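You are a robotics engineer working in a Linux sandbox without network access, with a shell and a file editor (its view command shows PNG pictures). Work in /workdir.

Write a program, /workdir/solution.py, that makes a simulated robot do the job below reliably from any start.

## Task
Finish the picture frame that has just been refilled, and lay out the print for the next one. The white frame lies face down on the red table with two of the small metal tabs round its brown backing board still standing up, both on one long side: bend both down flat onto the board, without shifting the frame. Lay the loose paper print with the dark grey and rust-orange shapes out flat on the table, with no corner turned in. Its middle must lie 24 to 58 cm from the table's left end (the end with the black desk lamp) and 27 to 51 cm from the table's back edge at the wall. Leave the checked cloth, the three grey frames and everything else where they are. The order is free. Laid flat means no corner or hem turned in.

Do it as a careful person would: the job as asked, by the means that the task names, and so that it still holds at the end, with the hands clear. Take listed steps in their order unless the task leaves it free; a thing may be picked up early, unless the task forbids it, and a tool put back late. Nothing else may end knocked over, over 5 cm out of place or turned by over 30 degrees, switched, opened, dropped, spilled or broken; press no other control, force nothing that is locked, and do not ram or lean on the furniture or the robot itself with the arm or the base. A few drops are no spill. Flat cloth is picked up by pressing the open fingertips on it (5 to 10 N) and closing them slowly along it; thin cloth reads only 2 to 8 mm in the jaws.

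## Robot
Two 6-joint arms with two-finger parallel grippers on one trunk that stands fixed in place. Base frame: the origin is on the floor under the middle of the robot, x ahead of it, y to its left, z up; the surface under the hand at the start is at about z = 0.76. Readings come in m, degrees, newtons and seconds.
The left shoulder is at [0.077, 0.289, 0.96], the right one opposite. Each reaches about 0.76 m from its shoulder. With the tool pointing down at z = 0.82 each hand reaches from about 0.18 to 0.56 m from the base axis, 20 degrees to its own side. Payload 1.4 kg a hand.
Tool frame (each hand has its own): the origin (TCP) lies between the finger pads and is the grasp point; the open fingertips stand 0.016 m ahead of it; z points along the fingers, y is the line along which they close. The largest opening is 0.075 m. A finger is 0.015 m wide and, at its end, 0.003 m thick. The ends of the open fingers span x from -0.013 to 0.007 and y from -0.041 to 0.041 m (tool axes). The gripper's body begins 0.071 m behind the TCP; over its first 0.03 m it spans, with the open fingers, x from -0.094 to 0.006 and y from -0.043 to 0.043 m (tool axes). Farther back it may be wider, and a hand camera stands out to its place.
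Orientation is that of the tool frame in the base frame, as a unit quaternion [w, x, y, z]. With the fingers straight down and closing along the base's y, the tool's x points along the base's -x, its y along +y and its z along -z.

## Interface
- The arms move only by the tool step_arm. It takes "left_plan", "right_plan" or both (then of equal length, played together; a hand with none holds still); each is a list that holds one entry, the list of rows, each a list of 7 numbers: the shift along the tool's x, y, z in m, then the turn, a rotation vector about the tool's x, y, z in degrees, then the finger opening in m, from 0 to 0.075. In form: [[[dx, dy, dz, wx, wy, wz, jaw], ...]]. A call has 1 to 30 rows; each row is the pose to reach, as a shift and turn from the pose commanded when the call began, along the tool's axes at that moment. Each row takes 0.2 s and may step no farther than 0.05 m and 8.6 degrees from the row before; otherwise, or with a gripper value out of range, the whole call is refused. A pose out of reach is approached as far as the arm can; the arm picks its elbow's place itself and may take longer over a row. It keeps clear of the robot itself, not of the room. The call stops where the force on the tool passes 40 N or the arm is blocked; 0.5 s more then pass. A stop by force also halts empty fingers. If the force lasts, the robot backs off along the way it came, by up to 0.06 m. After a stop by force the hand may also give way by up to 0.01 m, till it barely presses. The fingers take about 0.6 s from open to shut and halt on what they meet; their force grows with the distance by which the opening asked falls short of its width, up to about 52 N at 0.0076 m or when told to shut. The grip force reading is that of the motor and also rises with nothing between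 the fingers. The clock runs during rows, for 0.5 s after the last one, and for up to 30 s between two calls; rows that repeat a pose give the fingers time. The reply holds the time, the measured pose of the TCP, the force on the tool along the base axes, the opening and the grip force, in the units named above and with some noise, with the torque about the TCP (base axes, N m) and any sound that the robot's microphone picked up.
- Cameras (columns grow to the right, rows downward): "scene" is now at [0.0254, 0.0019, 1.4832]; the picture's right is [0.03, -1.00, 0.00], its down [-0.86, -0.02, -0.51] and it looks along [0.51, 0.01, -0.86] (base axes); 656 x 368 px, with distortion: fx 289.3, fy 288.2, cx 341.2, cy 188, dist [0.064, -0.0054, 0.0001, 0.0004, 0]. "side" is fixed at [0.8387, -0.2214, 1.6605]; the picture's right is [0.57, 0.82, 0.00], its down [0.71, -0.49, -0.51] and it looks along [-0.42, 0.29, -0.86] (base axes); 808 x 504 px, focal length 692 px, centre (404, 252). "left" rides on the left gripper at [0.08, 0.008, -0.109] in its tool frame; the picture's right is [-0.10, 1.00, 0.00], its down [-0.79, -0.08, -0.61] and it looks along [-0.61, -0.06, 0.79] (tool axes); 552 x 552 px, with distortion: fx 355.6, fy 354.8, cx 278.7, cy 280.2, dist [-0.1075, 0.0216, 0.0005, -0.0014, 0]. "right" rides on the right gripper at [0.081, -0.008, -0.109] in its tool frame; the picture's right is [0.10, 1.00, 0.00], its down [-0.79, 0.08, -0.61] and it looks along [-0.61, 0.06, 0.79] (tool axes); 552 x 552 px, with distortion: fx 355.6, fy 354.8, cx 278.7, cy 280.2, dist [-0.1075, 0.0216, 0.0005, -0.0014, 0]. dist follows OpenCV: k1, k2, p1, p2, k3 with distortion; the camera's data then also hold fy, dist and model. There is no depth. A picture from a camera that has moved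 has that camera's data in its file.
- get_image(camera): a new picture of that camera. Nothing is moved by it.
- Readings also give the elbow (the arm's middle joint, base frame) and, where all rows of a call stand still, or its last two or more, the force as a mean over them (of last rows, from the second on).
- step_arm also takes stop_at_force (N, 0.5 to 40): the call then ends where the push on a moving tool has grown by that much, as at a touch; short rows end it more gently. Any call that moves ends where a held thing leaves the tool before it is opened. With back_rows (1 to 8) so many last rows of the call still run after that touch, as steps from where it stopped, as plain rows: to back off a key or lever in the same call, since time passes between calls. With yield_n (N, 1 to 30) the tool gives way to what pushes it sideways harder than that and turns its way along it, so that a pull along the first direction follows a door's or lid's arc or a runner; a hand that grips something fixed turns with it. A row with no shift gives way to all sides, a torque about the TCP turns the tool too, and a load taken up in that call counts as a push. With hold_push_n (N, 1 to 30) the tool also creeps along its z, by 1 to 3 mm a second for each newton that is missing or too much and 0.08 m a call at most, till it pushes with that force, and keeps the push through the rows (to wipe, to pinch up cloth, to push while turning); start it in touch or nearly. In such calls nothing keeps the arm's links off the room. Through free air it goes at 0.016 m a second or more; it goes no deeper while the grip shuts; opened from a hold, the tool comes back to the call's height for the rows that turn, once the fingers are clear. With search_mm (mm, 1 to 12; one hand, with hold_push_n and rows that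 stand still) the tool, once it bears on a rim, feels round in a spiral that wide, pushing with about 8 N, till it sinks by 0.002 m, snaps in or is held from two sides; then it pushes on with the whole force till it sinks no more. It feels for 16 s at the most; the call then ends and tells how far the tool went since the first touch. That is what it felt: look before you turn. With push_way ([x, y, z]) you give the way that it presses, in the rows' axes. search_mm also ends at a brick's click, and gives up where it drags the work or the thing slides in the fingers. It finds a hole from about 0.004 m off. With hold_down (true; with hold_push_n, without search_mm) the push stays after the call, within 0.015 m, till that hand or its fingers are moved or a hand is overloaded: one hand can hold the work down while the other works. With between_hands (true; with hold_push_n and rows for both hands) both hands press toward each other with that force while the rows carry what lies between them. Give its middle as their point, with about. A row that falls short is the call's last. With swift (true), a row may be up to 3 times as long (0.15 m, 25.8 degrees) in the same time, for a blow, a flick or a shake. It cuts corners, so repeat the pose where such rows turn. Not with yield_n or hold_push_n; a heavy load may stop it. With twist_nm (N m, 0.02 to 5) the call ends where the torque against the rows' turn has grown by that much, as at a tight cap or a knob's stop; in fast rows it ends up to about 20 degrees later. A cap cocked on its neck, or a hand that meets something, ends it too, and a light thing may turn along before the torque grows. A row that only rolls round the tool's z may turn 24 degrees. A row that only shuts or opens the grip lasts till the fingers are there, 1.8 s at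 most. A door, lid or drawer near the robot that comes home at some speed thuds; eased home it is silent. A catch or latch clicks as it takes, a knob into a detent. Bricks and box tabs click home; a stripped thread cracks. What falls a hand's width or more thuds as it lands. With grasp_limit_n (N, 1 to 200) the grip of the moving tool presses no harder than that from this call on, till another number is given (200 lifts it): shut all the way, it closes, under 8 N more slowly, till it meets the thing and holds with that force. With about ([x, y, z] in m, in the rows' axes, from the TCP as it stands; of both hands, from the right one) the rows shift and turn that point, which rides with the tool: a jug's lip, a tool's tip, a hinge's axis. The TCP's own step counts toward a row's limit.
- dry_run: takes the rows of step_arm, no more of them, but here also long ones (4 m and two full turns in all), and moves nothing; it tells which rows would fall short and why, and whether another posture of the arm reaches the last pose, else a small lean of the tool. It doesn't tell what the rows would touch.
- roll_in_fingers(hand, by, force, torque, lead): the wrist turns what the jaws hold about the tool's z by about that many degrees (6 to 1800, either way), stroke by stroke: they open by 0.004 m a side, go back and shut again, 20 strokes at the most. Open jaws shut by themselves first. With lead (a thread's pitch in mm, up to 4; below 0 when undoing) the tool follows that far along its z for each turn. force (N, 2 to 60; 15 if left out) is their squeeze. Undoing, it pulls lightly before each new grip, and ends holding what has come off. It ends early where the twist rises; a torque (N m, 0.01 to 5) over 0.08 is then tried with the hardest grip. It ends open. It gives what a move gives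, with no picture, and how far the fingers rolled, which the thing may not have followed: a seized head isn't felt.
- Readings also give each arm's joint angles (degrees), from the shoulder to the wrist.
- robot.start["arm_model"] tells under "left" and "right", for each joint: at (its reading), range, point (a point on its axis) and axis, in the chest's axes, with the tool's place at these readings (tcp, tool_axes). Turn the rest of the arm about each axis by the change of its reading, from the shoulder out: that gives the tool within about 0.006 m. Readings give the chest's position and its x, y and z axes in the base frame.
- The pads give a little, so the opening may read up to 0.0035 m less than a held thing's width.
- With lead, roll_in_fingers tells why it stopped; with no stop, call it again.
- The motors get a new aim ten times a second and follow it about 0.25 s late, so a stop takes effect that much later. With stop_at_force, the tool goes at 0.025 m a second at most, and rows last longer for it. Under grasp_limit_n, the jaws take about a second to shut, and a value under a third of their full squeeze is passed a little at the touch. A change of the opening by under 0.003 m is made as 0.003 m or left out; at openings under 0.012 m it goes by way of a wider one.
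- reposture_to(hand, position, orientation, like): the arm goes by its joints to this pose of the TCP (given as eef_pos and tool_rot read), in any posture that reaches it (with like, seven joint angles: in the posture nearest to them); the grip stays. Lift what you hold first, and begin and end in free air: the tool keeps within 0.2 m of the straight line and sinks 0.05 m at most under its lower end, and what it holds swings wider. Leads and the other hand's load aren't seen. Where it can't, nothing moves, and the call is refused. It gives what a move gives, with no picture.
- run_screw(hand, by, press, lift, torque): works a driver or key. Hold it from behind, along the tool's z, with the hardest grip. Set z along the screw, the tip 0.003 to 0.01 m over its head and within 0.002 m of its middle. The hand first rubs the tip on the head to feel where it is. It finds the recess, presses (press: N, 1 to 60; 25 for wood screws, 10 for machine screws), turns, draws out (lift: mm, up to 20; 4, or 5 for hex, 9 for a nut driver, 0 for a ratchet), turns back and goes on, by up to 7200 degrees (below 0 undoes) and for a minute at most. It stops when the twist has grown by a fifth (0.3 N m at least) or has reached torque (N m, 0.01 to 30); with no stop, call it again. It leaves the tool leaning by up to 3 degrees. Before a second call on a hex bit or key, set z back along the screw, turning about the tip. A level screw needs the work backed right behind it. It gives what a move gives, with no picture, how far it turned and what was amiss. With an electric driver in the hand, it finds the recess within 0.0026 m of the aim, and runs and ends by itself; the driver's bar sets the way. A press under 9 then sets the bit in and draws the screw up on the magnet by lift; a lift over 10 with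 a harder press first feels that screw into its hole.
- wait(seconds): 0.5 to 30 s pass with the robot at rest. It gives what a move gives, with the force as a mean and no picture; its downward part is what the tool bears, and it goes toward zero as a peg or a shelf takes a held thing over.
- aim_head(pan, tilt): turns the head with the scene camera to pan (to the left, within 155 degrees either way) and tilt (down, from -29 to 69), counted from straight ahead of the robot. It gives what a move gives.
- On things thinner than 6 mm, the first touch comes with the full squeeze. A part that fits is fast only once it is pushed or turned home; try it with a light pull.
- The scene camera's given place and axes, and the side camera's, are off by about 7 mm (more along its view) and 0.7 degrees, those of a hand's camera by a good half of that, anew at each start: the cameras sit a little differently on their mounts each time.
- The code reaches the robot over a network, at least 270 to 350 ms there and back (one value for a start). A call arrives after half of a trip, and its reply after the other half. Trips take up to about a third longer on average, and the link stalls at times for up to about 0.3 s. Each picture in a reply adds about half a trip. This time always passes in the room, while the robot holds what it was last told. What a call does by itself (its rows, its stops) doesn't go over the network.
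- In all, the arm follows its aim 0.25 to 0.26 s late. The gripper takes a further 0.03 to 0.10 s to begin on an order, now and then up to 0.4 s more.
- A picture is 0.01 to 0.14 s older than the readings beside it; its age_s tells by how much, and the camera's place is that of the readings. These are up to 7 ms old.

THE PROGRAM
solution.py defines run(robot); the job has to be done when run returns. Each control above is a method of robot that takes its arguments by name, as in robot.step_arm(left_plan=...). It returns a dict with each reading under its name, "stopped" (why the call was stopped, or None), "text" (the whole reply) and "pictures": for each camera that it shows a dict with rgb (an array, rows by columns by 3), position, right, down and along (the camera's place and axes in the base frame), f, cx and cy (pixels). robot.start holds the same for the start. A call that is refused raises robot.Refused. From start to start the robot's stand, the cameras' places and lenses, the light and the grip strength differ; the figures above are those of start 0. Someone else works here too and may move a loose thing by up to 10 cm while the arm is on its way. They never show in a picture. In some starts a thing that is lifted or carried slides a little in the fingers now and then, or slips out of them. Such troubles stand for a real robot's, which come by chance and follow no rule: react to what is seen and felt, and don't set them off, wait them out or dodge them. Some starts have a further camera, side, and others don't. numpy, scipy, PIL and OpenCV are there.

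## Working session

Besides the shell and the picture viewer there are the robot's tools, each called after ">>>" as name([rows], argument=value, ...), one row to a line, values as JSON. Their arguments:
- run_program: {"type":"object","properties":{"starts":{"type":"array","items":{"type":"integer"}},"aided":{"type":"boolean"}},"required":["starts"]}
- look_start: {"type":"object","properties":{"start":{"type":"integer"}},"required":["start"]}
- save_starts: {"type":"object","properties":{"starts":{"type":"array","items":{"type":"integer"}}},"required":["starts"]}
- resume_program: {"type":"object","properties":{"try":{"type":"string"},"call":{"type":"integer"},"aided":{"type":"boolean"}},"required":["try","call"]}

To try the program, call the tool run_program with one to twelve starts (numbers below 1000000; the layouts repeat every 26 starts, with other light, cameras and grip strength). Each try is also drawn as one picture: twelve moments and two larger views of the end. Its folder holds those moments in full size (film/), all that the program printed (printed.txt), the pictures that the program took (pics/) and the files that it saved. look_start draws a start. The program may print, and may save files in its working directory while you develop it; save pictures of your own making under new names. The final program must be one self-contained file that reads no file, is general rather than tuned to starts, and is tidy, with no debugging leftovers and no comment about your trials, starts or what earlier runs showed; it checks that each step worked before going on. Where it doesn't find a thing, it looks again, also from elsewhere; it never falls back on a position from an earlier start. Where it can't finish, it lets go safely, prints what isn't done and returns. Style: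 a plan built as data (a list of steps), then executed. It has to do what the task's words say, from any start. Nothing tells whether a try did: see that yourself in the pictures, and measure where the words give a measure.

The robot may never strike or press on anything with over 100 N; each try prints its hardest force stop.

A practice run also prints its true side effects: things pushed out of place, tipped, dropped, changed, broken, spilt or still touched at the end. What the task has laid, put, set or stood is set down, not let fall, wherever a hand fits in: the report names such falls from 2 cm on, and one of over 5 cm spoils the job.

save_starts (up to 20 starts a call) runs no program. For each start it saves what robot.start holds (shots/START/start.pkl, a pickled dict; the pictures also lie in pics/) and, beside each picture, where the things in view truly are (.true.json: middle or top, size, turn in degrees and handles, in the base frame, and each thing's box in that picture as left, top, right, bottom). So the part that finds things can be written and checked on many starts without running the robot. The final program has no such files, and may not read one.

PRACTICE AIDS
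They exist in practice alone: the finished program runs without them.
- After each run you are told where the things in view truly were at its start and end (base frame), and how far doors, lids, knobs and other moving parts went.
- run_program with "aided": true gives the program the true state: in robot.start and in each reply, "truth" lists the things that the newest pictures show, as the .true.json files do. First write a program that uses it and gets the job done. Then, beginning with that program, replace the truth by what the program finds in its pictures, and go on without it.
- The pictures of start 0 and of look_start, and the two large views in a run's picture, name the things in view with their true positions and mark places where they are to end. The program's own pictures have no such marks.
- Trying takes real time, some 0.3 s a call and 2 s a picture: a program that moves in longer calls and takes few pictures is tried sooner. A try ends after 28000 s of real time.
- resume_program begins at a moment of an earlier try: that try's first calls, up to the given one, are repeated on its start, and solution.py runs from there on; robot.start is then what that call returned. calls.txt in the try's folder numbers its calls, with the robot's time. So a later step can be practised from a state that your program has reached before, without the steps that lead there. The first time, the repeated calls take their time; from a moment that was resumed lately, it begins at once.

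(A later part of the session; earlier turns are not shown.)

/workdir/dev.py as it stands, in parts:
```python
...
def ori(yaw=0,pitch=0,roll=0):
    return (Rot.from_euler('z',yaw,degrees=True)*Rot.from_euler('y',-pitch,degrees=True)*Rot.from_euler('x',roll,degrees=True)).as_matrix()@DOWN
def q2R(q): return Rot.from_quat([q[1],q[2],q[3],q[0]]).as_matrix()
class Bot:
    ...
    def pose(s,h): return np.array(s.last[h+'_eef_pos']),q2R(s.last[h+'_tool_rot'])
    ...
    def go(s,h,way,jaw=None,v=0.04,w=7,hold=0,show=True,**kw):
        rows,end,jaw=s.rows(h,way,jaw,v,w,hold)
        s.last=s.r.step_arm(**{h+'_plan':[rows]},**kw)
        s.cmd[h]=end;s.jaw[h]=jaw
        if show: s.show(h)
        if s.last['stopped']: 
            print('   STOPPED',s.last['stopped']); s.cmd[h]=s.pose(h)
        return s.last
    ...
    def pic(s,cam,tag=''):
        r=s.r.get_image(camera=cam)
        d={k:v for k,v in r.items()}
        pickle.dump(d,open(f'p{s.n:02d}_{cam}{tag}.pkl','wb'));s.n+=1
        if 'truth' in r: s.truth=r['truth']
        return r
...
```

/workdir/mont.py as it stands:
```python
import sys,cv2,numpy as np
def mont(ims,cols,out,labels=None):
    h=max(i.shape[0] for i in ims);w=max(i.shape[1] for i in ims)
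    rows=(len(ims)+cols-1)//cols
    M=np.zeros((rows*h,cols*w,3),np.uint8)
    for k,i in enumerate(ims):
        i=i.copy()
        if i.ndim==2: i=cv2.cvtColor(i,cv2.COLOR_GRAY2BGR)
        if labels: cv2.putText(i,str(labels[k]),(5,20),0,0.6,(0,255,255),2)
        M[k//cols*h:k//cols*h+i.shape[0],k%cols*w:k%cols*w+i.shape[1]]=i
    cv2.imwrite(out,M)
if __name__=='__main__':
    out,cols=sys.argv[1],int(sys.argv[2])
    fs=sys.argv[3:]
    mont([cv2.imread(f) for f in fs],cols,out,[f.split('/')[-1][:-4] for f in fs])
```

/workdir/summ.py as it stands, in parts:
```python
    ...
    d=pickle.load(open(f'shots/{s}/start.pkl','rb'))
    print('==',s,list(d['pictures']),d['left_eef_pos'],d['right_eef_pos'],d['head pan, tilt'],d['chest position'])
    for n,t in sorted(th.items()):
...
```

View /workdir/v/a.png

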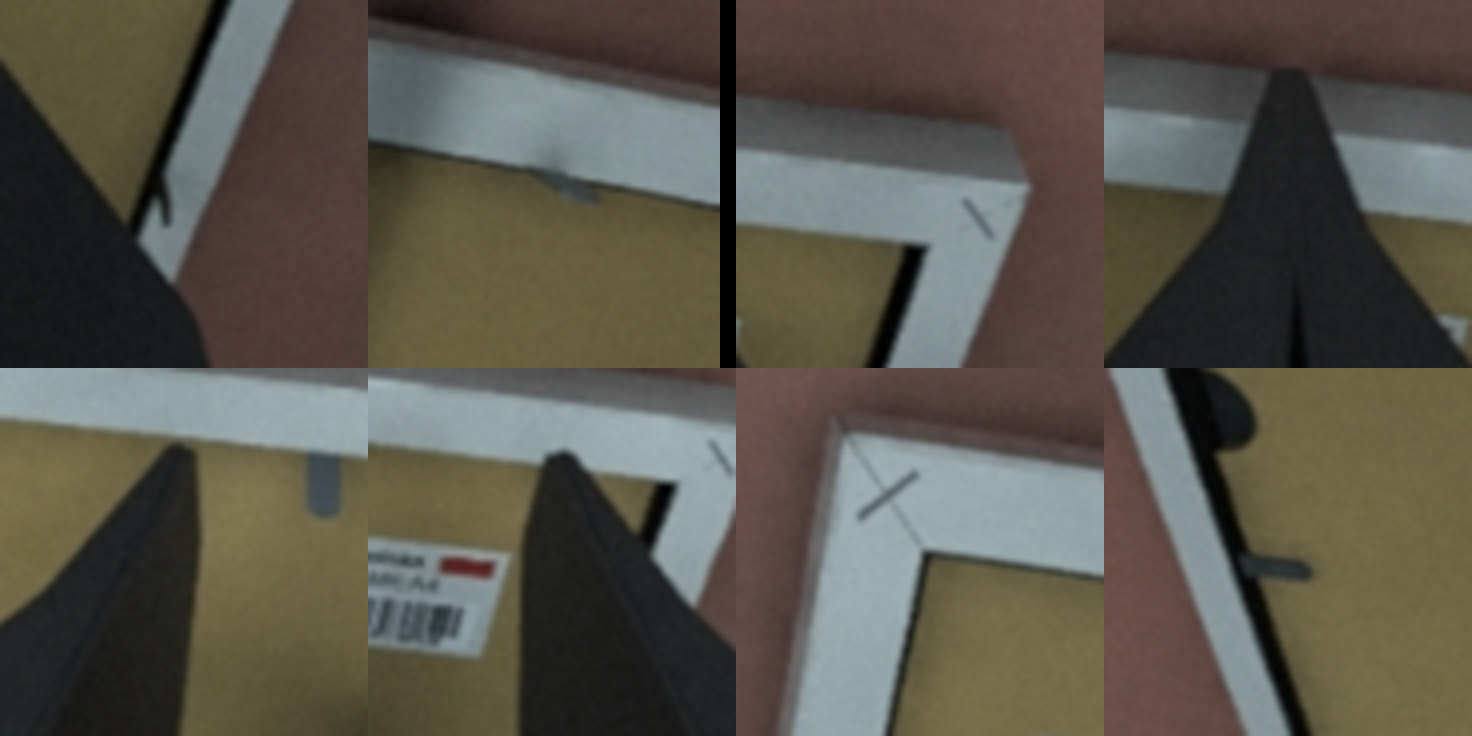

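```bash
cd /workdir; cat > vis.py <<'E'
import numpy as np, cv2
from scipy.spatial.transform import Rotation as Rot
from scipy.optimize import least_squares
from scipy.ndimage import gaussian_filter1d, map_coordinates

class View:
    def __init__(s,pic):
        s.rgb=np.asarray(pic['rgb'],np.float32)
        s.pos=np.array(pic['position'],float)
        s.R=Rot.from_matrix(np.array([pic['right'],pic['down'],pic['along']],float).T).as_matrix()
        s.K=np.array([[pic['f'],0,pic['cx']],[0,pic.get('fy',pic['f']),pic['cy']],[0,0,1]],float)
        s.dist=np.array(pic.get('dist',np.zeros(5)),float)
        s.h,s.w=s.rgb.shape[:2]
    def project(s,P):
        c=(np.asarray(P,float)-s.pos)@s.R
        z=np.maximum(c[...,2],1e-6);x=c[...,0]/z;y=c[...,1]/z
        r2=x*x+y*y;k1,k2,p1,p2,k3=s.dist
        g=1+r2*(k1+r2*(k2+r2*k3))
        u=s.K[0,0]*(x*g+2*p1*x*y+p2*(r2+2*x*x))+s.K[0,2]
        v=s.K[1,1]*(y*g+p1*(r2+2*y*y)+2*p2*x*y)+s.K[1,2]
        return np.where((r2<3)[...,None],np.stack([u,v],-1),-1e4)
    def camrays(s,px):
        px=np.asarray(px,float)
        n=cv2.undistortPointsIter(px.reshape(-1,1,2),s.K,s.dist,None,None,(3,20,1e-7)).reshape(px.shape)
        return np.concatenate([n,np.ones(px.shape[:-1]+(1,))],-1)
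    def onplane(s,px,z):
        d=s.camrays(px)@s.R.T
        return s.pos+d*((z-s.pos[2])/d[...,2])[...,None]
    def sample(s,px,img=None):
        img=s.rgb if img is None else img
        px=px.astype(np.float32)
        return cv2.remap(img,px[...,0],px[...,1],cv2.INTER_LINEAR,borderMode=cv2.BORDER_CONSTANT,borderValue=(np.nan,)*3)

OUT=np.array([0.160,0.116]);INN=np.array([0.1505,0.1065]);ZR=0.776
def sides(half):
    for ax in(0,1):
        for sg in(-1,1):
            n=np.zeros(3);n[ax]=sg;t=np.zeros(3);t[1-ax]=1
            yield n,t,half[ax],INN[1-ax]
def edges(v,c,reach,inn):
    """c: frame centre (top), axis-aligned"""
    obs=[]
    for (n,t,hi,L),(_,_,ho,_) in zip(sides(inn),sides(OUT)):
        s=np.arange(-L+0.006,L-0.005,0.003)
        for h,sg in((hi,1),(ho,-1)):
            if sg<0 and (v.pos-c)@n>ho-0.003: continue
            P=c+n*h+s[:,None]*t
            px=v.project(P);tg=v.project(P+t*1e-3)-px;nn=v.project(P+n*1e-3)-px
            ok=(px>3).all(1)&(px[:,0]<v.w-4)&(px[:,1]<v.h-4)
            if ok.sum()<3: continue
            px,tg,nn=px[ok],tg[ok],nn[ok]
            N=np.stack([tg[:,1],-tg[:,0]],1);N/=np.linalg.norm(N,axis=1)[:,None];N*=np.sign((N*nn).sum(1))[:,None]*sg
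            k=np.arange(-reach-4,reach+4.1,0.5)
            prof=v.sample(px[:,None]+k[None,:,None]*N[:,None])
            B=prof.min(-1)
            g=np.nan_to_num(gaussian_filter1d(B,1.5,axis=1,order=1))[:,8:-8]*2
            for i in range(len(px)):
                j=g[i].argmax()
                if j==0 or j==g.shape[1]-1: continue
                a,b,cc=g[i,j-1:j+2];off=k[8+j]+0.25*(a-cc)/(a-2*b+cc-1e-9)
                w=prof[i,8+j+4];d=prof[i,8+j-4]
                if not(w.min()>0.8*w.max() and w.min()>1.45*d.min() and w.min()>50): continue
                obs.append((px[i]+off*N[i],c+n*h,t,sg,n))
    return obs
def fit(v,c,sig_p=0.02,sig_r=0.1,reaches=(30,12,5,3),inn=INN):
    p0,R0=v.pos.copy(),v.R.copy();x=np.zeros(6)
    for reach in reaches:
        obs=edges(v,c,reach,inn)
        rays=v.camrays(np.array([o[0] for o in obs]));A=np.array([o[1] for o in obs]);T=np.array([o[2] for o in obs])
        def res(x):
            R=Rot.from_rotvec(x[3:]).as_matrix()@R0
            m=np.cross(A-(p0+x[:3]),T)@R
            return (m*rays).sum(1)/np.hypot(m[:,0],m[:,1])*v.K[0,0]
        def f(x): return np.r_[res(x),x[:3]/sig_p,x[3:]/sig_r]
        x=least_squares(f,x,loss='cauchy',f_scale=max(0.4,reach/6),x_scale=[.01]*3+[.05]*3).x
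        v.pos=p0+x[:3];v.R=Rot.from_rotvec(x[3:]).as_matrix()@R0
    r=res(x)
    return x,r,obs
def draw(v,c,obs,r):
    im=np.ascontiguousarray(v.rgb[...,::-1].astype(np.uint8))
    for o,e in zip(obs,r): cv2.circle(im,tuple(int(round(a)) for a in o[0]),1,(0,255,0) if abs(e)<1 else (0,0,255),-1)
    return im
E
cat > t1.py <<'E'
from vis import *;import pickle,glob,sys
from mont import mont
np.set_printoptions(precision=2,suppress=True,linewidth=200)
c=np.array([.45,-.34,ZR]);ims=[]
for f in sorted(glob.glob(sys.argv[1]+'/p*right*.pkl')):
    d=pickle.load(open(f,'rb'));v=View(d['pictures']['right'])
    x,r,obs=fit(v,c)
    sg=np.array([o[3] for o in obs]);good=abs(r)<1
    print(f[-14:],1000*x[:3],np.degrees(x[3:]),len(r),good.sum(),np.std(r[good]).round(2))
    ims.append(draw(v,c,obs,r))
mont(ims[:6],3,'v/a.png')
E
python3 t1.py runs/004_start0
```

```text
/p01_right.pkl [6.42 0.65 3.46] [-1.65 -0.22  0.69] 513 512 0.21
/p02_right.pkl [ 9.11 -4.04 -1.36] [-0.66 -0.48  1.26] 262 262 0.2
/p03_right.pkl [ 6.29 -0.25  4.14] [-1.94 -0.47  0.75] 241 235 0.26
/p04_right.pkl [7.05 2.48 3.4 ] [-2.39 -0.44  0.38] 309 300 0.23
/p05_right.pkl [5.83 0.63 2.86] [-2.19 -1.04  0.56] 206 204 0.14
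/p06_right.pkl [-3.37 -5.37  4.01] [-1.81 -0.68  0.91] 141 141 0.19
/p07_right.pkl [-3.09  0.4  -5.57] [-3.78 -0.33  1.01] 263 258 0.24
```

View /workdir/v/a.png

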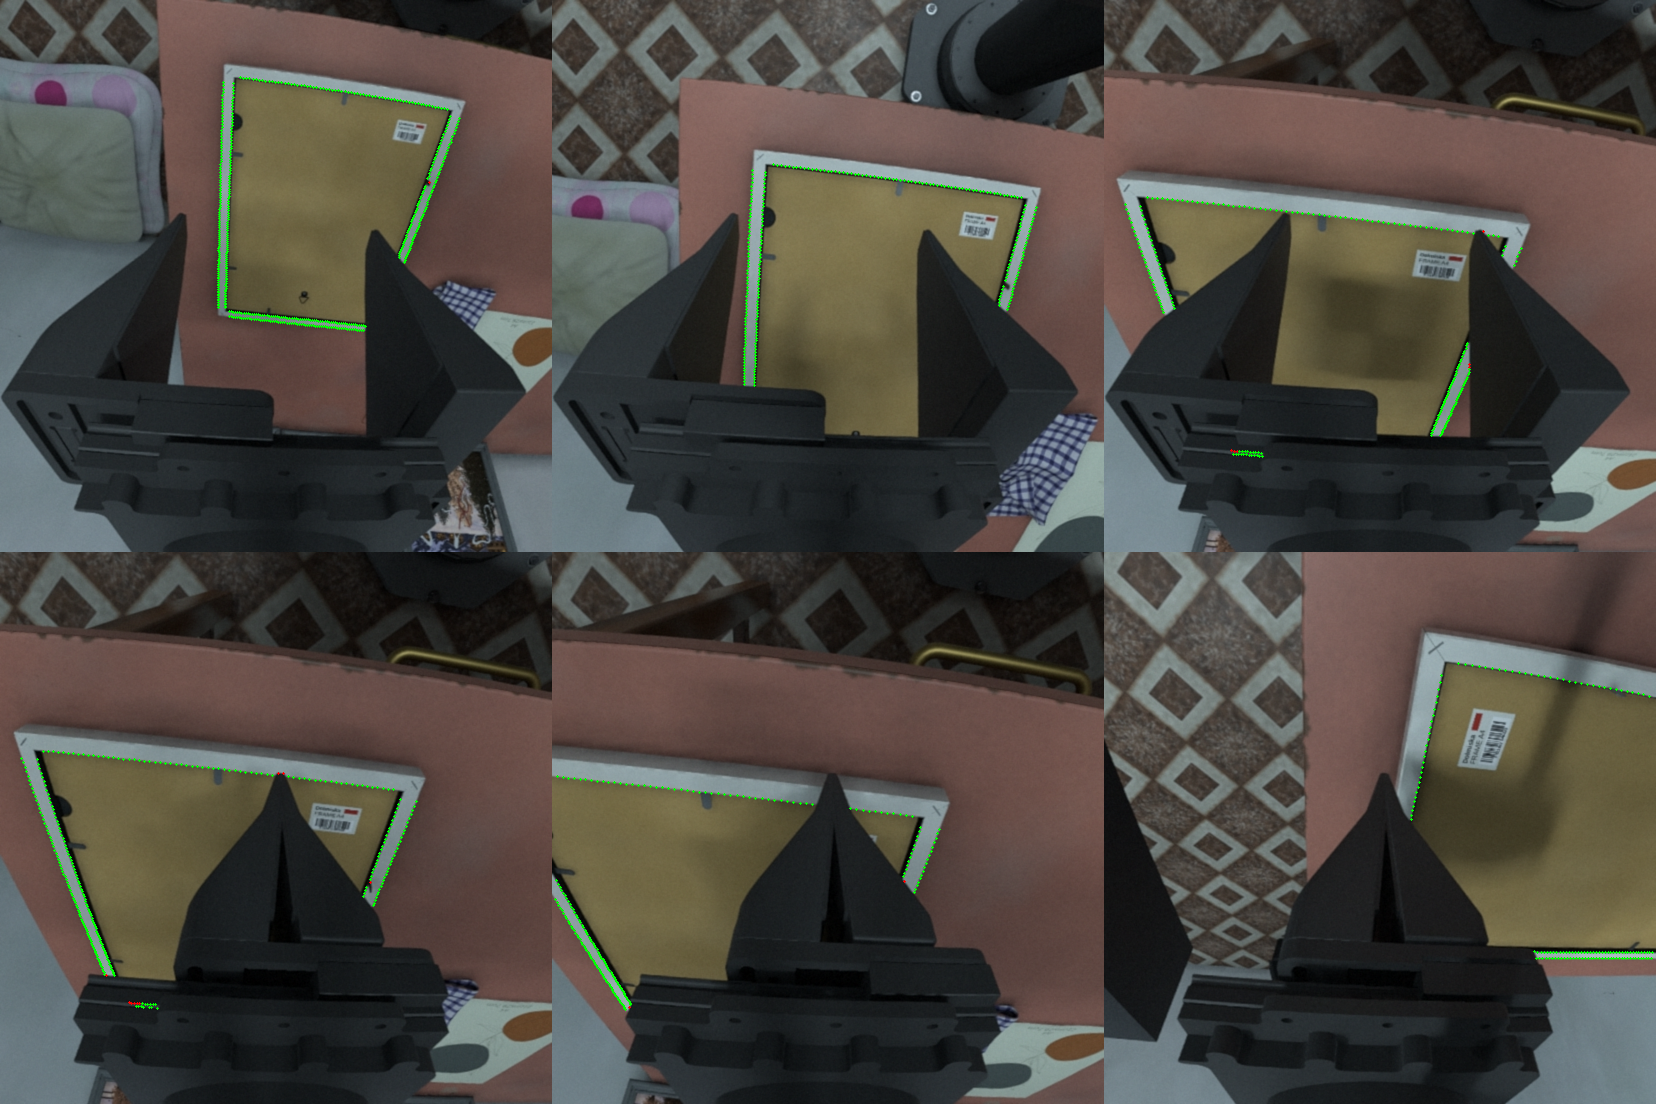

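```bash
cd /workdir; cat >> vis.py <<'E'

def tip_pixel(v,guess,axis):
    """end of a dark finger near guess; axis: unit picture direction in which it points"""
    side=np.array([-axis[1],axis[0]])
    a=np.arange(-30,30.1,0.25);b=np.arange(-30,30.1,0.25)
    px=guess+a[:,None,None]*axis+b[None,:,None]*side
    g=v.sample(px)[...,0]
    dark,light=np.percentile(g,4),np.percentile(g,70)
    n,lab=cv2.connectedComponents((g<(dark+light)/2).astype(np.uint8))
    k=np.bincount(lab[0],minlength=n);k[0]=0
    m=lab==k.argmax()
    rows=np.nonzero(m.sum(1)>=12)[0];i=rows.max()
    j=np.nonzero(m[i-8])[0].mean()
    return guess+a[i]*axis+(b[0]+0.25*j)*side
E
cat > t2.py <<'E'
from vis import *;import pickle,glob,sys
from dev import q2R
np.set_printoptions(precision=2,suppress=True,linewidth=200)
for s in range(26):
    d=pickle.load(open(f'shots/{s}/start.pkl','rb'));h='left';v=View(d['pictures'][h])
    p=np.array(d[h+'_eef_pos']);R=q2R(d[h+'_tool_rot']);gap=d[h+'_finger_gap']
    T=[];G=[]
    for sg in(-1,1):
        P=p+R@np.array([0.002,sg*(gap/2+.0015),0.016]);g=v.project(P);ax=v.project(P+R[:,2]*.001)-g;ax/=np.linalg.norm(ax)
        T.append(tip_pixel(v,g,ax));G.append(g)
    r=v.camrays(np.array(T))@v.R.T@R
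    # r0*a - r1*b = -(gap+.003) y
    ab=np.linalg.lstsq(np.stack([-r[0],r[1]],1),np.array([0,gap+.003,0]),rcond=None)[0]
    mid=(r[0]*ab[0]+r[1]*ab[1])/2+(v.pos-p)@R
    print(s,T[0],T[1],T[0]-G[0],T[1]-G[1],mid*1000,(r[1]*ab[1]-r[0]*ab[0])*1000)
E
python3 t2.py
```

```text
0 [176.35 252.26] [365.82 236.76] [-9.55 -3.  ] [-6.62 -2.95] [ 4.62 -3.14 14.65] [-0.17 78.2  -0.11]
1 [192.63 240.79] [381.29 224.62] [  4.81 -13.95] [  7.44 -14.71] [ 7.57  3.11 17.8 ] [ 0.09 77.9   0.05]
2 [181.42 246.16] [367.85 229.76] [-5.95 -6.22] [-6.48 -7.04] [ 4.34 -2.4  17.84] [ 0.21 77.9   0.12]
3 [183.4  242.66] [376.96 226.03] [-2.31 -9.15] [ 4.15 -9.86] [ 7.63  0.91 14.06] [-0.03 77.9  -0.02]
4 [185.54 242.57] [370.58 225.23] [ -2.03 -10.35] [ -3.88 -12.2 ] [ 5.23 -0.94 19.91] [ 0.59 78.09  0.34]
5 [200.04 243.55] [383.45 227.67] [12.46 -9.27] [ 9.27 -9.58] [ 3.31  4.85 20.68] [ 0.18 77.9   0.11]
6 [181.9 245.6] [378.69 229.79] [-5.62 -7.14] [ 4.59 -7.86] [ 8.51  0.35 11.21] [-0.11 77.9  -0.07]
7 [183.95 247.15] [369.22 229.8 ] [-3.81 -7.3 ] [-5.47 -9.64] [ 4.47 -1.74 19.  ] [ 0.78 78.09  0.46]
8 [186.91 239.31] [379.39 221.43] [ -1.77 -16.06] [  4.11 -18.27] [10.02  1.22 16.18] [ 0.44 78.1   0.25]
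9 [191.35 251.56] [379.58 235.68] [ 4.06 -1.96] [ 6.   -2.49] [ 3.32  2.23 15.29] [ 0.13 77.9   0.08]
10 [186.42 259.88] [376.19 244.39] [1.4  7.22] [4.61 7.03] [ 0.86  1.13 12.16] [ 0.06 77.9   0.04]
11 [202.51 253.71] [393.8  236.52] [14.7   1.66] [19.14  0.27] [ 2.78  7.04 12.92] [ 0.43 77.9   0.27]
12 [190.43 248.24] [375.   232.81] [ 3.94 -5.2 ] [ 2.09 -5.45] [ 2.86  1.39 18.63] [ 0.11 77.9   0.07]
13 [182.23 243.3 ] [381.24 227.09] [-2.53 -9.52] [  9.55 -10.36] [ 9.75  2.14 10.7 ] [-0.13 78.   -0.08]
14 [174.73 244.18] [378.67 226.07] [-10.07  -8.67] [  6.99 -11.72] [11.88  0.32  7.62] [ 0.44 78.1   0.26]
15 [183.74 255.65] [386.2 237.3] [-1.67  0.17] [14.51 -3.1 ] [8.64 3.12 6.24] [ 0.65 77.99  0.41]
16 [182.7  238.18] [367.36 222.29] [ -2.29 -16.12] [ -4.4  -16.56] [ 6.8  -0.95 21.43] [ 0.03 78.    0.02]
17 [176.5  238.25] [365.69 221.24] [-10.88 -14.47] [ -8.86 -16.08] [ 8.42 -3.51 18.11] [ 0.29 78.    0.16]
18 [182.24 242.85] [360.9  226.63] [ -4.8  -12.19] [-12.24 -13.09] [ 3.6  -3.57 24.28] [ 0.39 78.1   0.22]
19 [188.85 248.42] [380.95 231.96] [ 4.14 -4.58] [ 8.91 -5.29] [ 5.25  3.   14.14] [ 0.09 78.    0.06]
20 [182.2  256.38] [367.38 240.27] [-4.23  3.75] [-6.37  2.92] [ 0.28 -2.42 16.46] [ 0.36 77.9   0.23]
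21 [183.08 243.78] [370.97 228.46] [ -2.07 -10.41] [ -0.87 -10.16] [ 5.98 -0.22 17.72] [-0.24 78.   -0.14]
22 [180.09 250.61] [367.8  234.42] [-7.9  -1.35] [-7.35 -2.34] [ 3.26 -3.1  15.89] [ 0.27 77.9   0.17]
23 [185.93 241.04] [372.14 224.1 ] [  0.15 -11.7 ] [ -0.12 -13.18] [ 6.1   0.41 19.18] [ 0.41 78.    0.24]
24 [186.73 248.56] [375.91 230.57] [ 2.38 -4.44] [ 4.48 -6.93] [ 4.66  1.69 15.9 ] [ 0.77 77.99  0.46]
25 [183.83 244.09] [365.68 228.72] [-0.96 -9.45] [-6.3  -9.03] [ 3.04 -1.44 21.99] [-0.1  78.   -0.06]
```

```bash
cd /workdir; cat >> vis.py <<'E'

def finger_end(v,p,R,gap):
    T=[]
    for sg in(-1,1):
        P=p+R@np.array([0.0055,sg*(gap/2+.0015),0.016]);g=v.project(P);ax=v.project(P+R[:,2]*.001)-g;ax/=np.linalg.norm(ax)
        T.append(tip_pixel(v,g,ax))
    r=v.camrays(np.array(T))@v.R.T@R
    ab=np.linalg.lstsq(np.stack([-r[0],r[1]],1),np.array([0,gap+.003,0]),rcond=None)[0]
    mid=(r[0]*ab[0]+r[1]*ab[1])/2
    return v.R.T@R@mid, v.R.T@R    # tip in camera axes, tool axes in camera axes
E
cat > t3.py <<'E'
from vis import *;import pickle,glob,sys
from dev import q2R
from mont import mont
ims=[]
for s,h in((1,'left'),(5,'left'),(9,'right')):
    d=pickle.load(open(f'shots/{s}/start.pkl','rb'));v=View(d['pictures'][h])
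    p=np.array(d[h+'_eef_pos']);R=q2R(d[h+'_tool_rot']);gap=d[h+'_finger_gap']
    t,A=finger_end(v,p,R,gap)
    p2=v.pos+v.R@t-R@np.array([.0055,0,.016])
    for sg in(-1,1):
        X,Z=np.meshgrid(np.arange(-.05,.015,.0002),np.arange(-.05,.025,.0002))
        P=p2+np.stack([X,0*X+sg*gap/2,Z],-1)@R.T
        im=np.clip(np.nan_to_num(v.sample(v.project(P)))*2.5,0,255).astype(np.uint8)[...,::-1].copy()
        for x in(-.013,0,.007): cv2.line(im,(int((x+.05)/.0002),300),(int((x+.05)/.0002),400),(0,255,0),1)
        cv2.line(im,(0,330),(400,330),(0,255,0),1)
        ims.append(im)
mont(ims,3,'v/a.png')
E
python3 t3.py
```

```text
(no output)
```

View /workdir/v/a.png

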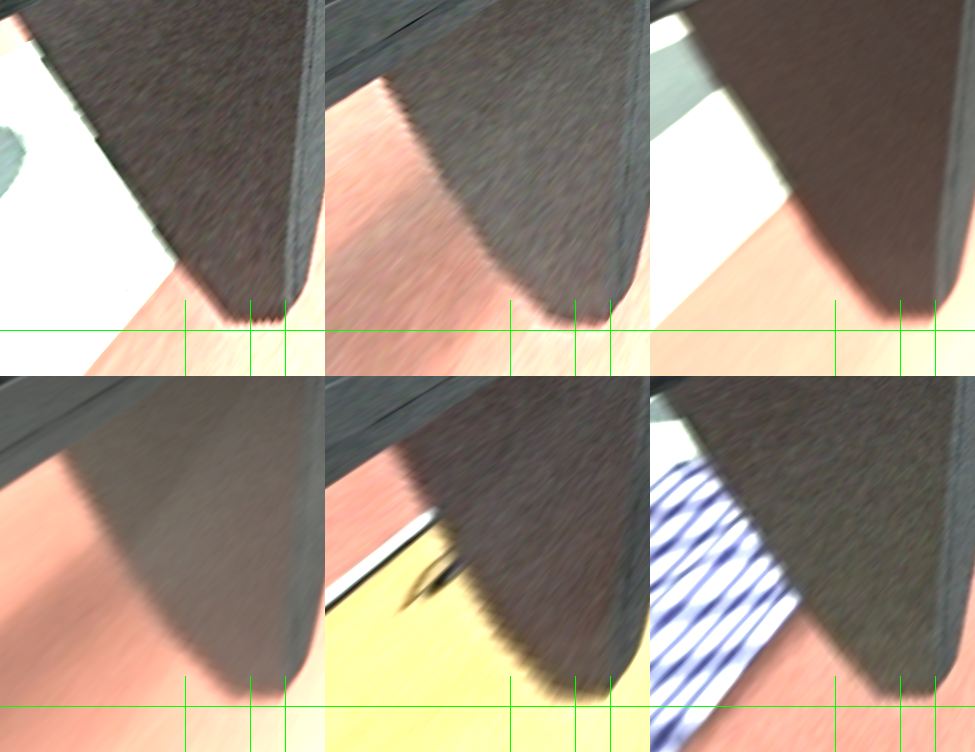

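```bash
cd /workdir; cat >> dev.py <<'E'

import vis
class Servo(Bot):
    def frame(s):
        for t in s.truth:
            if t['name']=='white picture frame': return np.array([*t['centre'][:2],vis.ZR])
    def calib(s,h='right'):
        r=s.pic(h);v=vis.View(r['pictures'][h]);p,R=s.pose(h)
        t,A=vis.finger_end(v,p,R,s.last[h+'_finger_gap'])
        s.tipc=t-A[:,0]*0.0055;s.A=A;s.x=np.zeros(6);s.c=s.frame()
        vis.fit(v,s.c)
    def look(s,h='right',tag=''):
        r=s.pic(h);v=vis.View(r['pictures'][h]);p0,R0=v.pos.copy(),v.R.copy()
        if s.frame() is not None: s.c=s.frame()
        v.pos=v.pos+s.x[:3];v.R=Rot.from_rotvec(s.x[3:]).as_matrix()@v.R
        x,res,obs=vis.fit(v,s.c,sig_p=0.003,sig_r=0.02,reaches=(16,8,4,3))
        s.x=np.r_[v.pos-p0,Rot.from_matrix(v.R@R0.T).as_rotvec()]
        s.tip=v.pos+v.R@s.tipc
        p,R=s.pose(h);c,_=s.cmd[h]
        tabs=[(t['name'][12:-4],t['now']) for t in s.truth if 'left tab' in t['name'] and 'frame' in t['name']]
        print(f"{s.n-1:2d} tip={(1000*(s.tip-s.c)).round(1)} tip-read={(1000*(s.tip-p-R[:,2]*.016)).round(1)} rot={np.degrees(s.x[3:]).round(1)} n={(abs(res)<1).sum()} p-c={(1000*(p-c)).round(1)} F={s.last[h+'_contact_force']} fr={s.c[:2]} {tabs}")
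    def by(s,d,h='right',**kw):
        p,R=s.cmd[h];return s.go(h,[(p+np.array(d),R)],show=False,**kw)
    def servo(s,goal,n=2,h='right'):
        for k in range(n):
            s.by(s.c+np.array(goal)-s.tip,h,hold=1);s.look(h)
E
cat > solution.py <<'E'
import sys,os
sys.path.insert(0,'/workdir')
def run(robot):
    from dev import Servo,ori,np
    b=Servo(robot)
    b.go('left',[((0.25,0.38,1.0),ori(0,0,0))],hold=1)
    b.go('right',[((0.36,-0.32,0.97),ori(0,0,0))],hold=1);b.calib();b.look()
    b.go('right',[((0.375,-0.26,0.83),ori(0,0,0))],jaw=0,hold=1);b.look()
    b.servo((-0.075,0.08,0.008))
    print('down on board')
    for k in range(8):
        b.by((0,0,-0.003),hold=2);b.look()
    b.by((0,0,0.04),hold=1);b.look()
    b.servo((-0.075,0.118,0.02),1)
    b.servo((-0.075,0.118,0.006),2)
    print('push')
    for k in range(10):
        b.by((0,-0.003,0),hold=2);b.look()
    b.by((0,0,0.06),hold=1);b.look()
E
```

```text
(no output)
```

>>> run_program(starts=[0], aided=true)

```text
start 0: the program ran to its end; ended at 58 s after 56 calls; force stops 0; side effects: none; picture: runs/005_start0/film.png
truly, at the start (base frame, m): rust abstract print middle [0.711, 0.019, 0.761], its own corners [[0.567, 0.131, 0.761], [0.557, -0.079, 0.761], [0.854, -0.092, 0.761], [0.864, 0.118, 0.761]], 100% lying open; near left table part top [0.615, 0.32, 0.76], turned -90.0 degrees; white frame bottom tab middle [0.306, -0.34, 0.772], turned to -0.0 degrees (shut 0.0, open 92.0); white frame backing board middle [0.45, -0.34, 0.77], turned -90.0 degrees; white frame pane middle [0.45, -0.34, 0.768], turned -90.0 degrees; white picture frame middle [0.45, -0.34, 0.768], turned -90.0 degrees; white frame lower right tab middle [0.375, -0.44, 0.772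], turned to -0.0 degrees (shut 0.0, open 92.0); white frame hanger ring middle [0.567, -0.34, 0.773], turned to -0.0 degrees (shut 0.0, open 165.0); right table drawer middle [0.447, -0.183, 0.671], slid to 0.0 (shut 0.0, open 0.34); white frame upper right tab middle [0.525, -0.44, 0.772], turned to -0.0 degrees (shut 0.0, open 92.0); checked cloth middle [0.599, -0.132, 0.766], its own corners [[0.664, -0.178, 0.765], [0.681, -0.206, 0.763], [0.686, -0.2, 0.761], [0.602, -0.121, 0.77]], 26% lying open; left table drawer middle [0.447, 0.39, 0.671], slid to 0.0 (shut 0.0, open 0.34)
truly, at the end (base frame, m): rust abstract print middle [0.711, 0.019, 0.761], its own corners [[0.567, 0.131, 0.761], [0.557, -0.079, 0.761], [0.854, -0.092, 0.761], [0.864, 0.118, 0.761]], 100% lying open; near left table part top [0.615, 0.32, 0.76], turned -90.0 degrees; white frame lower left tab middle [0.375, -0.234, 0.779], turned to 90.0 degrees (shut 0.0, open 92.0); white frame bottom tab middle [0.306, -0.34, 0.772], turned to -0.0 degrees (shut 0.0, open 92.0); white frame backing board middle [0.45, -0.34, 0.77], turned -90.0 degrees; white frame pane middle [0.45, -0.34, 0.768], turned -90.0 degrees; white picture frame middle [0.45, -0.34, 0.768], turned -90.0 degrees; white frame lower right tab middle [0.375, -0.44, 0.772], turned to -0.0 degrees (shut 0.0, open 92.0); right table drawer middle [0.447, -0.183, 0.671], slid to 0.0 (shut 0.0, open 0.34); white frame hanger ring middle [0.567, -0.34, 0.773], turned to -0.0 degrees (shut 0.0, open 165.0); white frame upper right tab middle [0.525, -0.44, 0.772], turned to -0.0 degrees (shut 0.0, open 92.0); checked cloth middle [0.599, -0.132, 0.766], its own corners [[0.664, -0.178, 0.765], [0.681, -0.206, 0.763], [0.686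, -0.2, 0.761], [0.602, -0.121, 0.77]], 26% lying open; white frame top tab middle [0.594, -0.385, 0.772], turned to -0.0 degrees (shut 0.0, open 92.0); left table drawer middle [0.447, 0.39, 0.671], slid to 0.0 (shut 0.0, open 0.34); spray bottle middle [0.53, 0.65, 0.895], turned -80.0 degrees; dry-wipe marker middle [0.576, 0.546, 0.769], turned -108.0 degrees
truly, parts that move: white frame bottom tab turns from 0 (shut) to 92 (open) degrees: -0 at the start, -0 to -0 on the way, -0 at the end; white frame lower right tab turns from 0 (shut) to 92 (open) degrees: -0 at the start, -0 to -0 on the way, -0 at the end; white frame hanger ring turns from 0 (shut) to 165 (open) degrees: -0 at the start, -0 to -0 on the way, -0 at the end; right table drawer slides from 0 (shut) to 340 (open) mm: 0 at the start, 0 to 0 on the way, 0 at the end; white frame upper right tab turns from 0 (shut) to 92 (open) degrees: -0 at the start, -0 to -0 on the way, -0 at the end; left table drawer slides from 0 (shut) to 340 (open) mm: 0 at the start, 0 to 0 on the way, 0 at the end; spray bottle trigger turns from 0 (shut) to 20 (open) degrees: -0 at the start, -0 to -0 on the way, -0 at the end; white frame lower left tab turns from 0 (shut) to 92 (open) degrees: 90 at the start, 90 to 90 on the way, 90 at the end
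 8.9] F=[0.2, -1.3, 5.9] fr=[ 0.45 -0.34] [('lower left', 90.0)]
12 tip=[-74.4  80.6  -5.2] tip-read=[ 0.5 -2.9  0.7] rot=[-2.5 -1.   0.6] n=134 p-c=[ 2.5 -0.3 11.7] F=[-0.1, -0.8, 7.3] fr=[ 0.45 -0.34] [('lower left', 90.0)]
13 tip=[-80.5  80.9  15.5] tip-read=[ 1.  -2.6 -1.5] rot=[-2.7 -1.2  0.6] n=190 p-c=[-3.8 -0.3 -5.4] F=[0.4, -1.0, -2.2] fr=[ 0.45 -0.34] [('lower left', 90.0)]
14 tip=[-57.4 120.4  26.2] tip-read=[12.9 -2.7 -2.3] rot=[-2.3 -0.6  0.6] n=143 p-c=[1.4 2.1 1.5] F=[-3.5, -1.7, 0.9] fr=[ 0.45 -0.34] [('lower left', 90.0)]
15 tip=[-74.7 116.5   2.2] tip-read=[14.9 -3.5 -4. ] rot=[-2.4 -0.9  0.6] n=94 p-c=[-0.1  1.5 -0.5] F=[1.9, 0.4, 0.2] fr=[ 0.45 -0.34] [('lower left', 90.0)]
16 tip=[-76.3 117.3   3.3] tip-read=[15.3 -3.4 -4. ] rot=[-2.3 -0.9  0.6] n=73 p-c=[-1.6  0.7 -3.3] F=[1.1, -0.7, -3.1] fr=[ 0.45 -0.34] [('lower left', 90.0)]
push
17 tip=[-75.8 117.3   3.4] tip-read=[15.1 -2.1 -3.7] rot=[-2.3 -0.9  0.8] n=73 p-c=[-1.   2.4 -3.4] F=[0.2, -0.2, -1.5] fr=[ 0.45 -0.34] [('lower left', 90.0)]
18 tip=[-74.8 115.4   2.8] tip-read=[15.5 -1.7 -4.3] rot=[-2.3 -0.9  1. ] n=95 p-c=[-0.4  3.  -3.4] F=[2.3, 0.7, -1.8] fr=[ 0.45 -0.34] [('lower left', 90.0)]
19 tip=[-75.  111.9   3.1] tip-read=[15.7 -1.5 -4.3] rot=[-2.3 -0.8  0.9] n=89 p-c=[-0.7  2.4 -3.1] F=[3.8, 1.2, -0.9] fr=[ 0.45 -0.34] []
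20 tip=[-74.  108.6   3.1] tip-read=[15.9 -1.4 -4.4] rot=[-2.3 -0.7  1. ] n=88 p-c=[ 0.  2. -3.] F=[3.3, 1.6, -1.4] fr=[ 0.45 -0.34] []
21 tip=[-73.5 105.5   4.5] tip-read=[16.4 -1.1 -4. ] rot=[-2.1 -0.8  1. ] n=93 p-c=[ 0.   1.6 -2. ] F=[2.5, 1.4, -1.7] fr=[ 0.45 -0.34] []
22 tip=[-74.1 103.    4.4] tip-read=[16.  -1.1 -3.6] rot=[-2.2 -0.6  1. ] n=90 p-c=[-0.1  2.  -2.5] F=[2.2, 0.4, -1.7] fr=[ 0.45 -0.34] []
23 tip=[-75.3  99.7   4. ] tip-read=[15.8 -1.1 -3.7] rot=[-2.2 -0.5  1. ] n=90 p-c=[-1.1  1.8 -2.8] F=[2.8, 1.3, -1.5] fr=[ 0.45 -0.34] []
24 tip=[-91.1  96.2   5.3] tip-read=[ 1.  -1.2 -1.7] rot=[-2.6 -1.4  0.8] n=135 p-c=[-2.   1.3 -3.5] F=[2.7, 0.9, -2.5] fr=[ 0.45 -0.34] []
25 tip=[-91.2  93.1   6. ] tip-read=[ 0.6 -1.2 -1.5] rot=[-2.6 -1.3  0.8] n=141 p-c=[-1.8  1.3 -3. ] F=[3.5, 0.8, -2.0] fr=[ 0.45 -0.34] [('lower left', 90.0)]
26 tip=[-90.9  90.7   6.1] tip-read=[ 0.6 -1.2 -1.2] rot=[-2.6 -1.3  0.8] n=145 p-c=[-1.5  1.9 -3.2] F=[3.6, 1.3, -0.9] fr=[ 0.45 -0.34] [('lower left', 90.0)]
27 tip=[-92.6  89.7  66. ] tip-read=[ 0.9 -1.  -0.2] rot=[-2.3 -1.2  0.9] n=296 p-c=[-3.4  0.7 -4.4] F=[-0.9, 1.3, -2.1] fr=[ 0.45 -0.34] [('lower left', 90.0)]
```

```bash
cd /workdir; head -17 runs/005_start0/printed.txt; cat > pm.py <<'E'
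import sys,glob,pickle,cv2,numpy as np
from mont import mont
run=glob.glob(f'runs/{sys.argv[1]}*')[0];crop=None;ims=[];lab=[]
args=sys.argv[2:]
if args[0].startswith('c'): crop=[int(a) for a in args[0][1:].split(',')];args=args[1:]
for k in args:
    f=glob.glob(f'{run}/p{int(k):02d}_*.pkl')[0];d=pickle.load(open(f,'rb'))
    i=list(d['pictures'].values())[0]['rgb'][...,::-1]
    if crop: x,y,s,z=crop;i=cv2.resize(i[y-s:y+s,x-s:x+s],None,fx=z,fy=z,interpolation=cv2.INTER_CUBIC)
    ims.append(np.ascontiguousarray(i));lab.append(k)
mont(ims,min(len(ims),4 if crop else 3),'v/a.png',lab)
E
python3 pm.py 005 7 16 24
```

```text
t=2.7 left p=[0.2491 0.378  0.9974] p-c=[-0.9 -2.  -2.6] rot=[0.3 0.5 0. ] F=[0.8, -1.4, -2.0] gap=0.0752 pics=[]
t=4.2 right p=[ 0.3614 -0.3205  0.9685] p-c=[ 1.4 -0.5 -1.5] rot=[ 0.1  0.2 -0.2] F=[0.8, 0.5, 0.3] gap=0.0752 pics=[]
 1 tip=[-88.5  18.1 177.4] tip-read=[ 0.2 -1.4  0.9] rot=[-2.1 -0.7  0.8] n=506 p-c=[ 1.4 -0.5 -1.5] F=[0.8, 0.5, 0.3] fr=[ 0.45 -0.34] [('lower left', 90.0)]
t=7.3 right p=[ 0.3778 -0.2604  0.8325] p-c=[ 2.8 -0.4  2.5] rot=[ 0.3 -0.7  0. ] F=[-0.6, -1.3, 1.8] gap=0.0 pics=[]
 2 tip=[-71.5  77.   41.3] tip-read=[ 0.5 -2.7  0.8] rot=[-2.4 -1.   0.6] n=245 p-c=[ 2.8 -0.4  2.5] F=[-0.6, -1.3, 1.8] fr=[ 0.45 -0.34] [('lower left', 90.0)]
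 3 tip=[-76.   79.4   6.3] tip-read=[ 0.4 -2.5  0.2] rot=[-2.4 -1.1  0.6] n=157 p-c=[ 2.  -1.2  1.4] F=[-0.2, 0.4, 1.7] fr=[ 0.45 -0.34] [('lower left', 90.0)]
 4 tip=[-76.4  79.9   6.1] tip-read=[ 0.6 -2.5 -0.2] rot=[-2.6 -1.1  0.6] n=160 p-c=[ 0.5 -1.4 -0.1] F=[-1.0, -1.9, -0.4] fr=[ 0.45 -0.34] [('lower left', 90.0)]
down on board
 5 tip=[-76.1  80.    6. ] tip-read=[ 0.6 -2.6  0.1] rot=[-2.5 -1.1  0.6] n=158 p-c=[ 0.7 -1.2  2.5] F=[-1.3, -0.4, 1.0] fr=[ 0.45 -0.34] [('lower left', 90.0)]
 6 tip=[-75.6  80.2   4. ] tip-read=[ 0.7 -2.5 -0. ] rot=[-2.5 -1.1  0.6] n=152 p-c=[ 1.1 -1.1  3.6] F=[-1.0, -0.2, 1.3] fr=[ 0.45 -0.34] [('lower left', 90.0)]
 7 tip=[-75.   80.2   0.9] tip-read=[ 0.7 -2.9  0.4] rot=[-2.3 -1.2  0.5] n=158 p-c=[ 1.7 -0.7  3.1] F=[-0.8, -2.1, 1.2] fr=[ 0.45 -0.34] [('lower left', 90.0)]
 8 tip=[-74.7  80.4  -1.7] tip-read=[ 0.6 -2.7  0.2] rot=[-2.5 -1.   0.6] n=140 p-c=[ 2.  -0.7  3.7] F=[0.1, -1.8, 1.3] fr=[ 0.45 -0.34] [('lower left', 90.0)]
 9 tip=[-74.7  80.4  -4.5] tip-read=[ 0.6 -2.6  0.6] rot=[-2.5 -1.   0.6] n=137 p-c=[ 2.1 -0.7  3.5] F=[-0.8, 0.1, 1.1] fr=[ 0.45 -0.34] [('lower left', 90.0)]
10 tip=[-74.3  80.6  -5.1] tip-read=[ 0.5 -2.8  0.3] rot=[-2.5 -1.   0.6] n=134 p-c=[ 2.5 -0.4  6.2] F=[-0.1, -0.8, 3.8] fr=[ 0.45 -0.34] [('lower left', 90.0)]
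11 tip=[-74.4  80.6  -5.1] tip-read=[ 0.5 -2.9  0.6] rot=[-2.5 -1.   0.6] n=134 p-c=[ 2.5 -0.3  8.9] F=[0.2, -1.3, 5.9] fr=[ 0.45 -0.34] [('lower left', 90.0)]
12 tip=[-74.4  80.6  -5.2] tip-read=[ 0.5 -2.9  0.7] rot=[-2.5 -1.   0.6] n=134 p-c=[ 2.5 -0.3 11.7] F=[-0.1, -0.8, 7.3] fr=[ 0.45 -0.34] [('lower left', 90.0)]
13 tip=[-80.5  80.9  15.5] tip-read=[ 1.  -2.6 -1.5] rot=[-2.7 -1.2  0.6] n=190 p-c=[-3.8 -0.3 -5.4] F=[0.4, -1.0, -2.2] fr=[ 0.45 -0.34] [('lower left', 90.0)]
```

View /workdir/v/a.png

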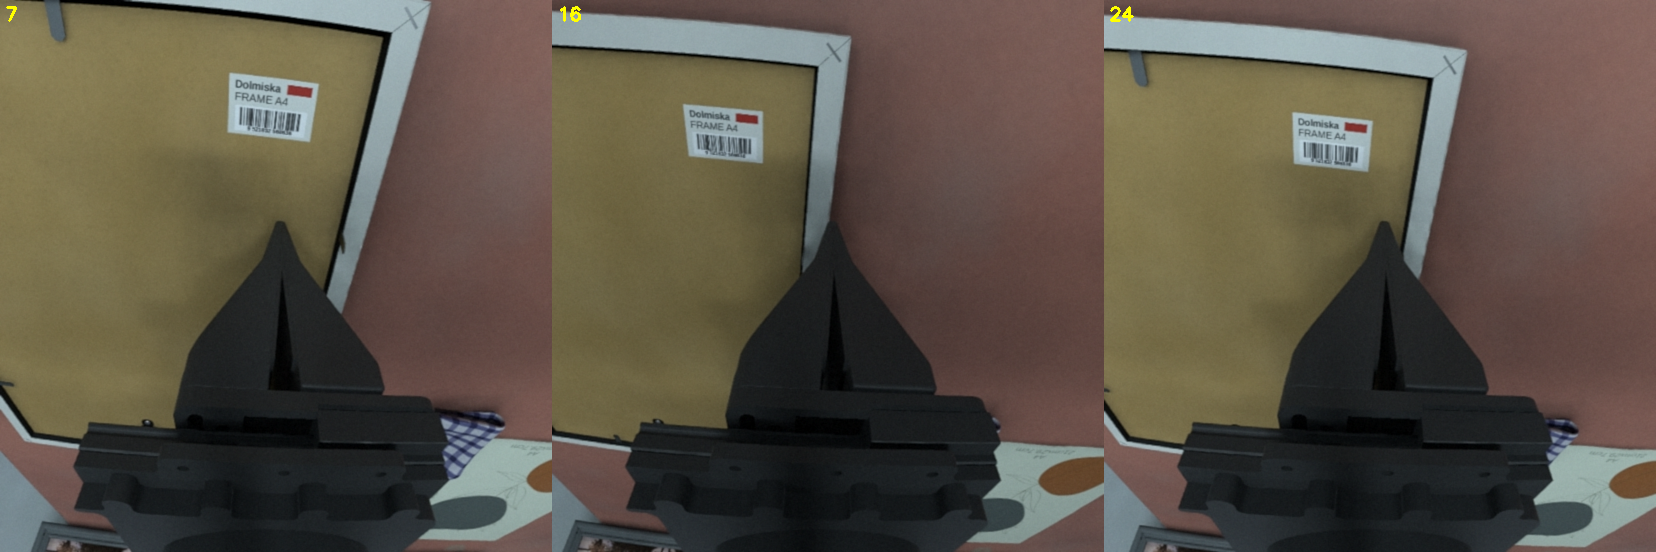

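```bash
cd /workdir; cat > t1.py <<'E'
from vis import *;import pickle,glob,sys
from mont import mont
np.set_printoptions(precision=2,suppress=True,linewidth=200)
c=np.array([.45,-.34,ZR]);ims=[]
for k in (13,14,16):
    d=pickle.load(open(f'runs/005_start0/p{k}_right.pkl','rb'));v=View(d['pictures']['right'])
    v.pos+=np.array([7,2,3])*1e-3;v.R=Rot.from_rotvec(np.radians([-2.5,-1.1,.6])).as_matrix()@v.R
    obs=edges(v,c,16,INN);ims.append(draw(v,c,obs,np.zeros(len(obs))))
    x,r,obs=fit(v,c,sig_p=0.003,sig_r=0.02,reaches=(16,8,4,3))
    print(1000*x[:3],np.degrees(x[3:]),len(r))
mont(ims[:6],3,'v/a.png')
E
python3 t1.py
```

```text
[-1.24  1.53 -2.91] [-0.19 -0.13 -0.  ] 190
[ 9.62  0.33 -0.05] [0.2  0.75 0.02] 145
[-0.15 -0.14  1.72] [0.09 0.31 0.  ] 103
```

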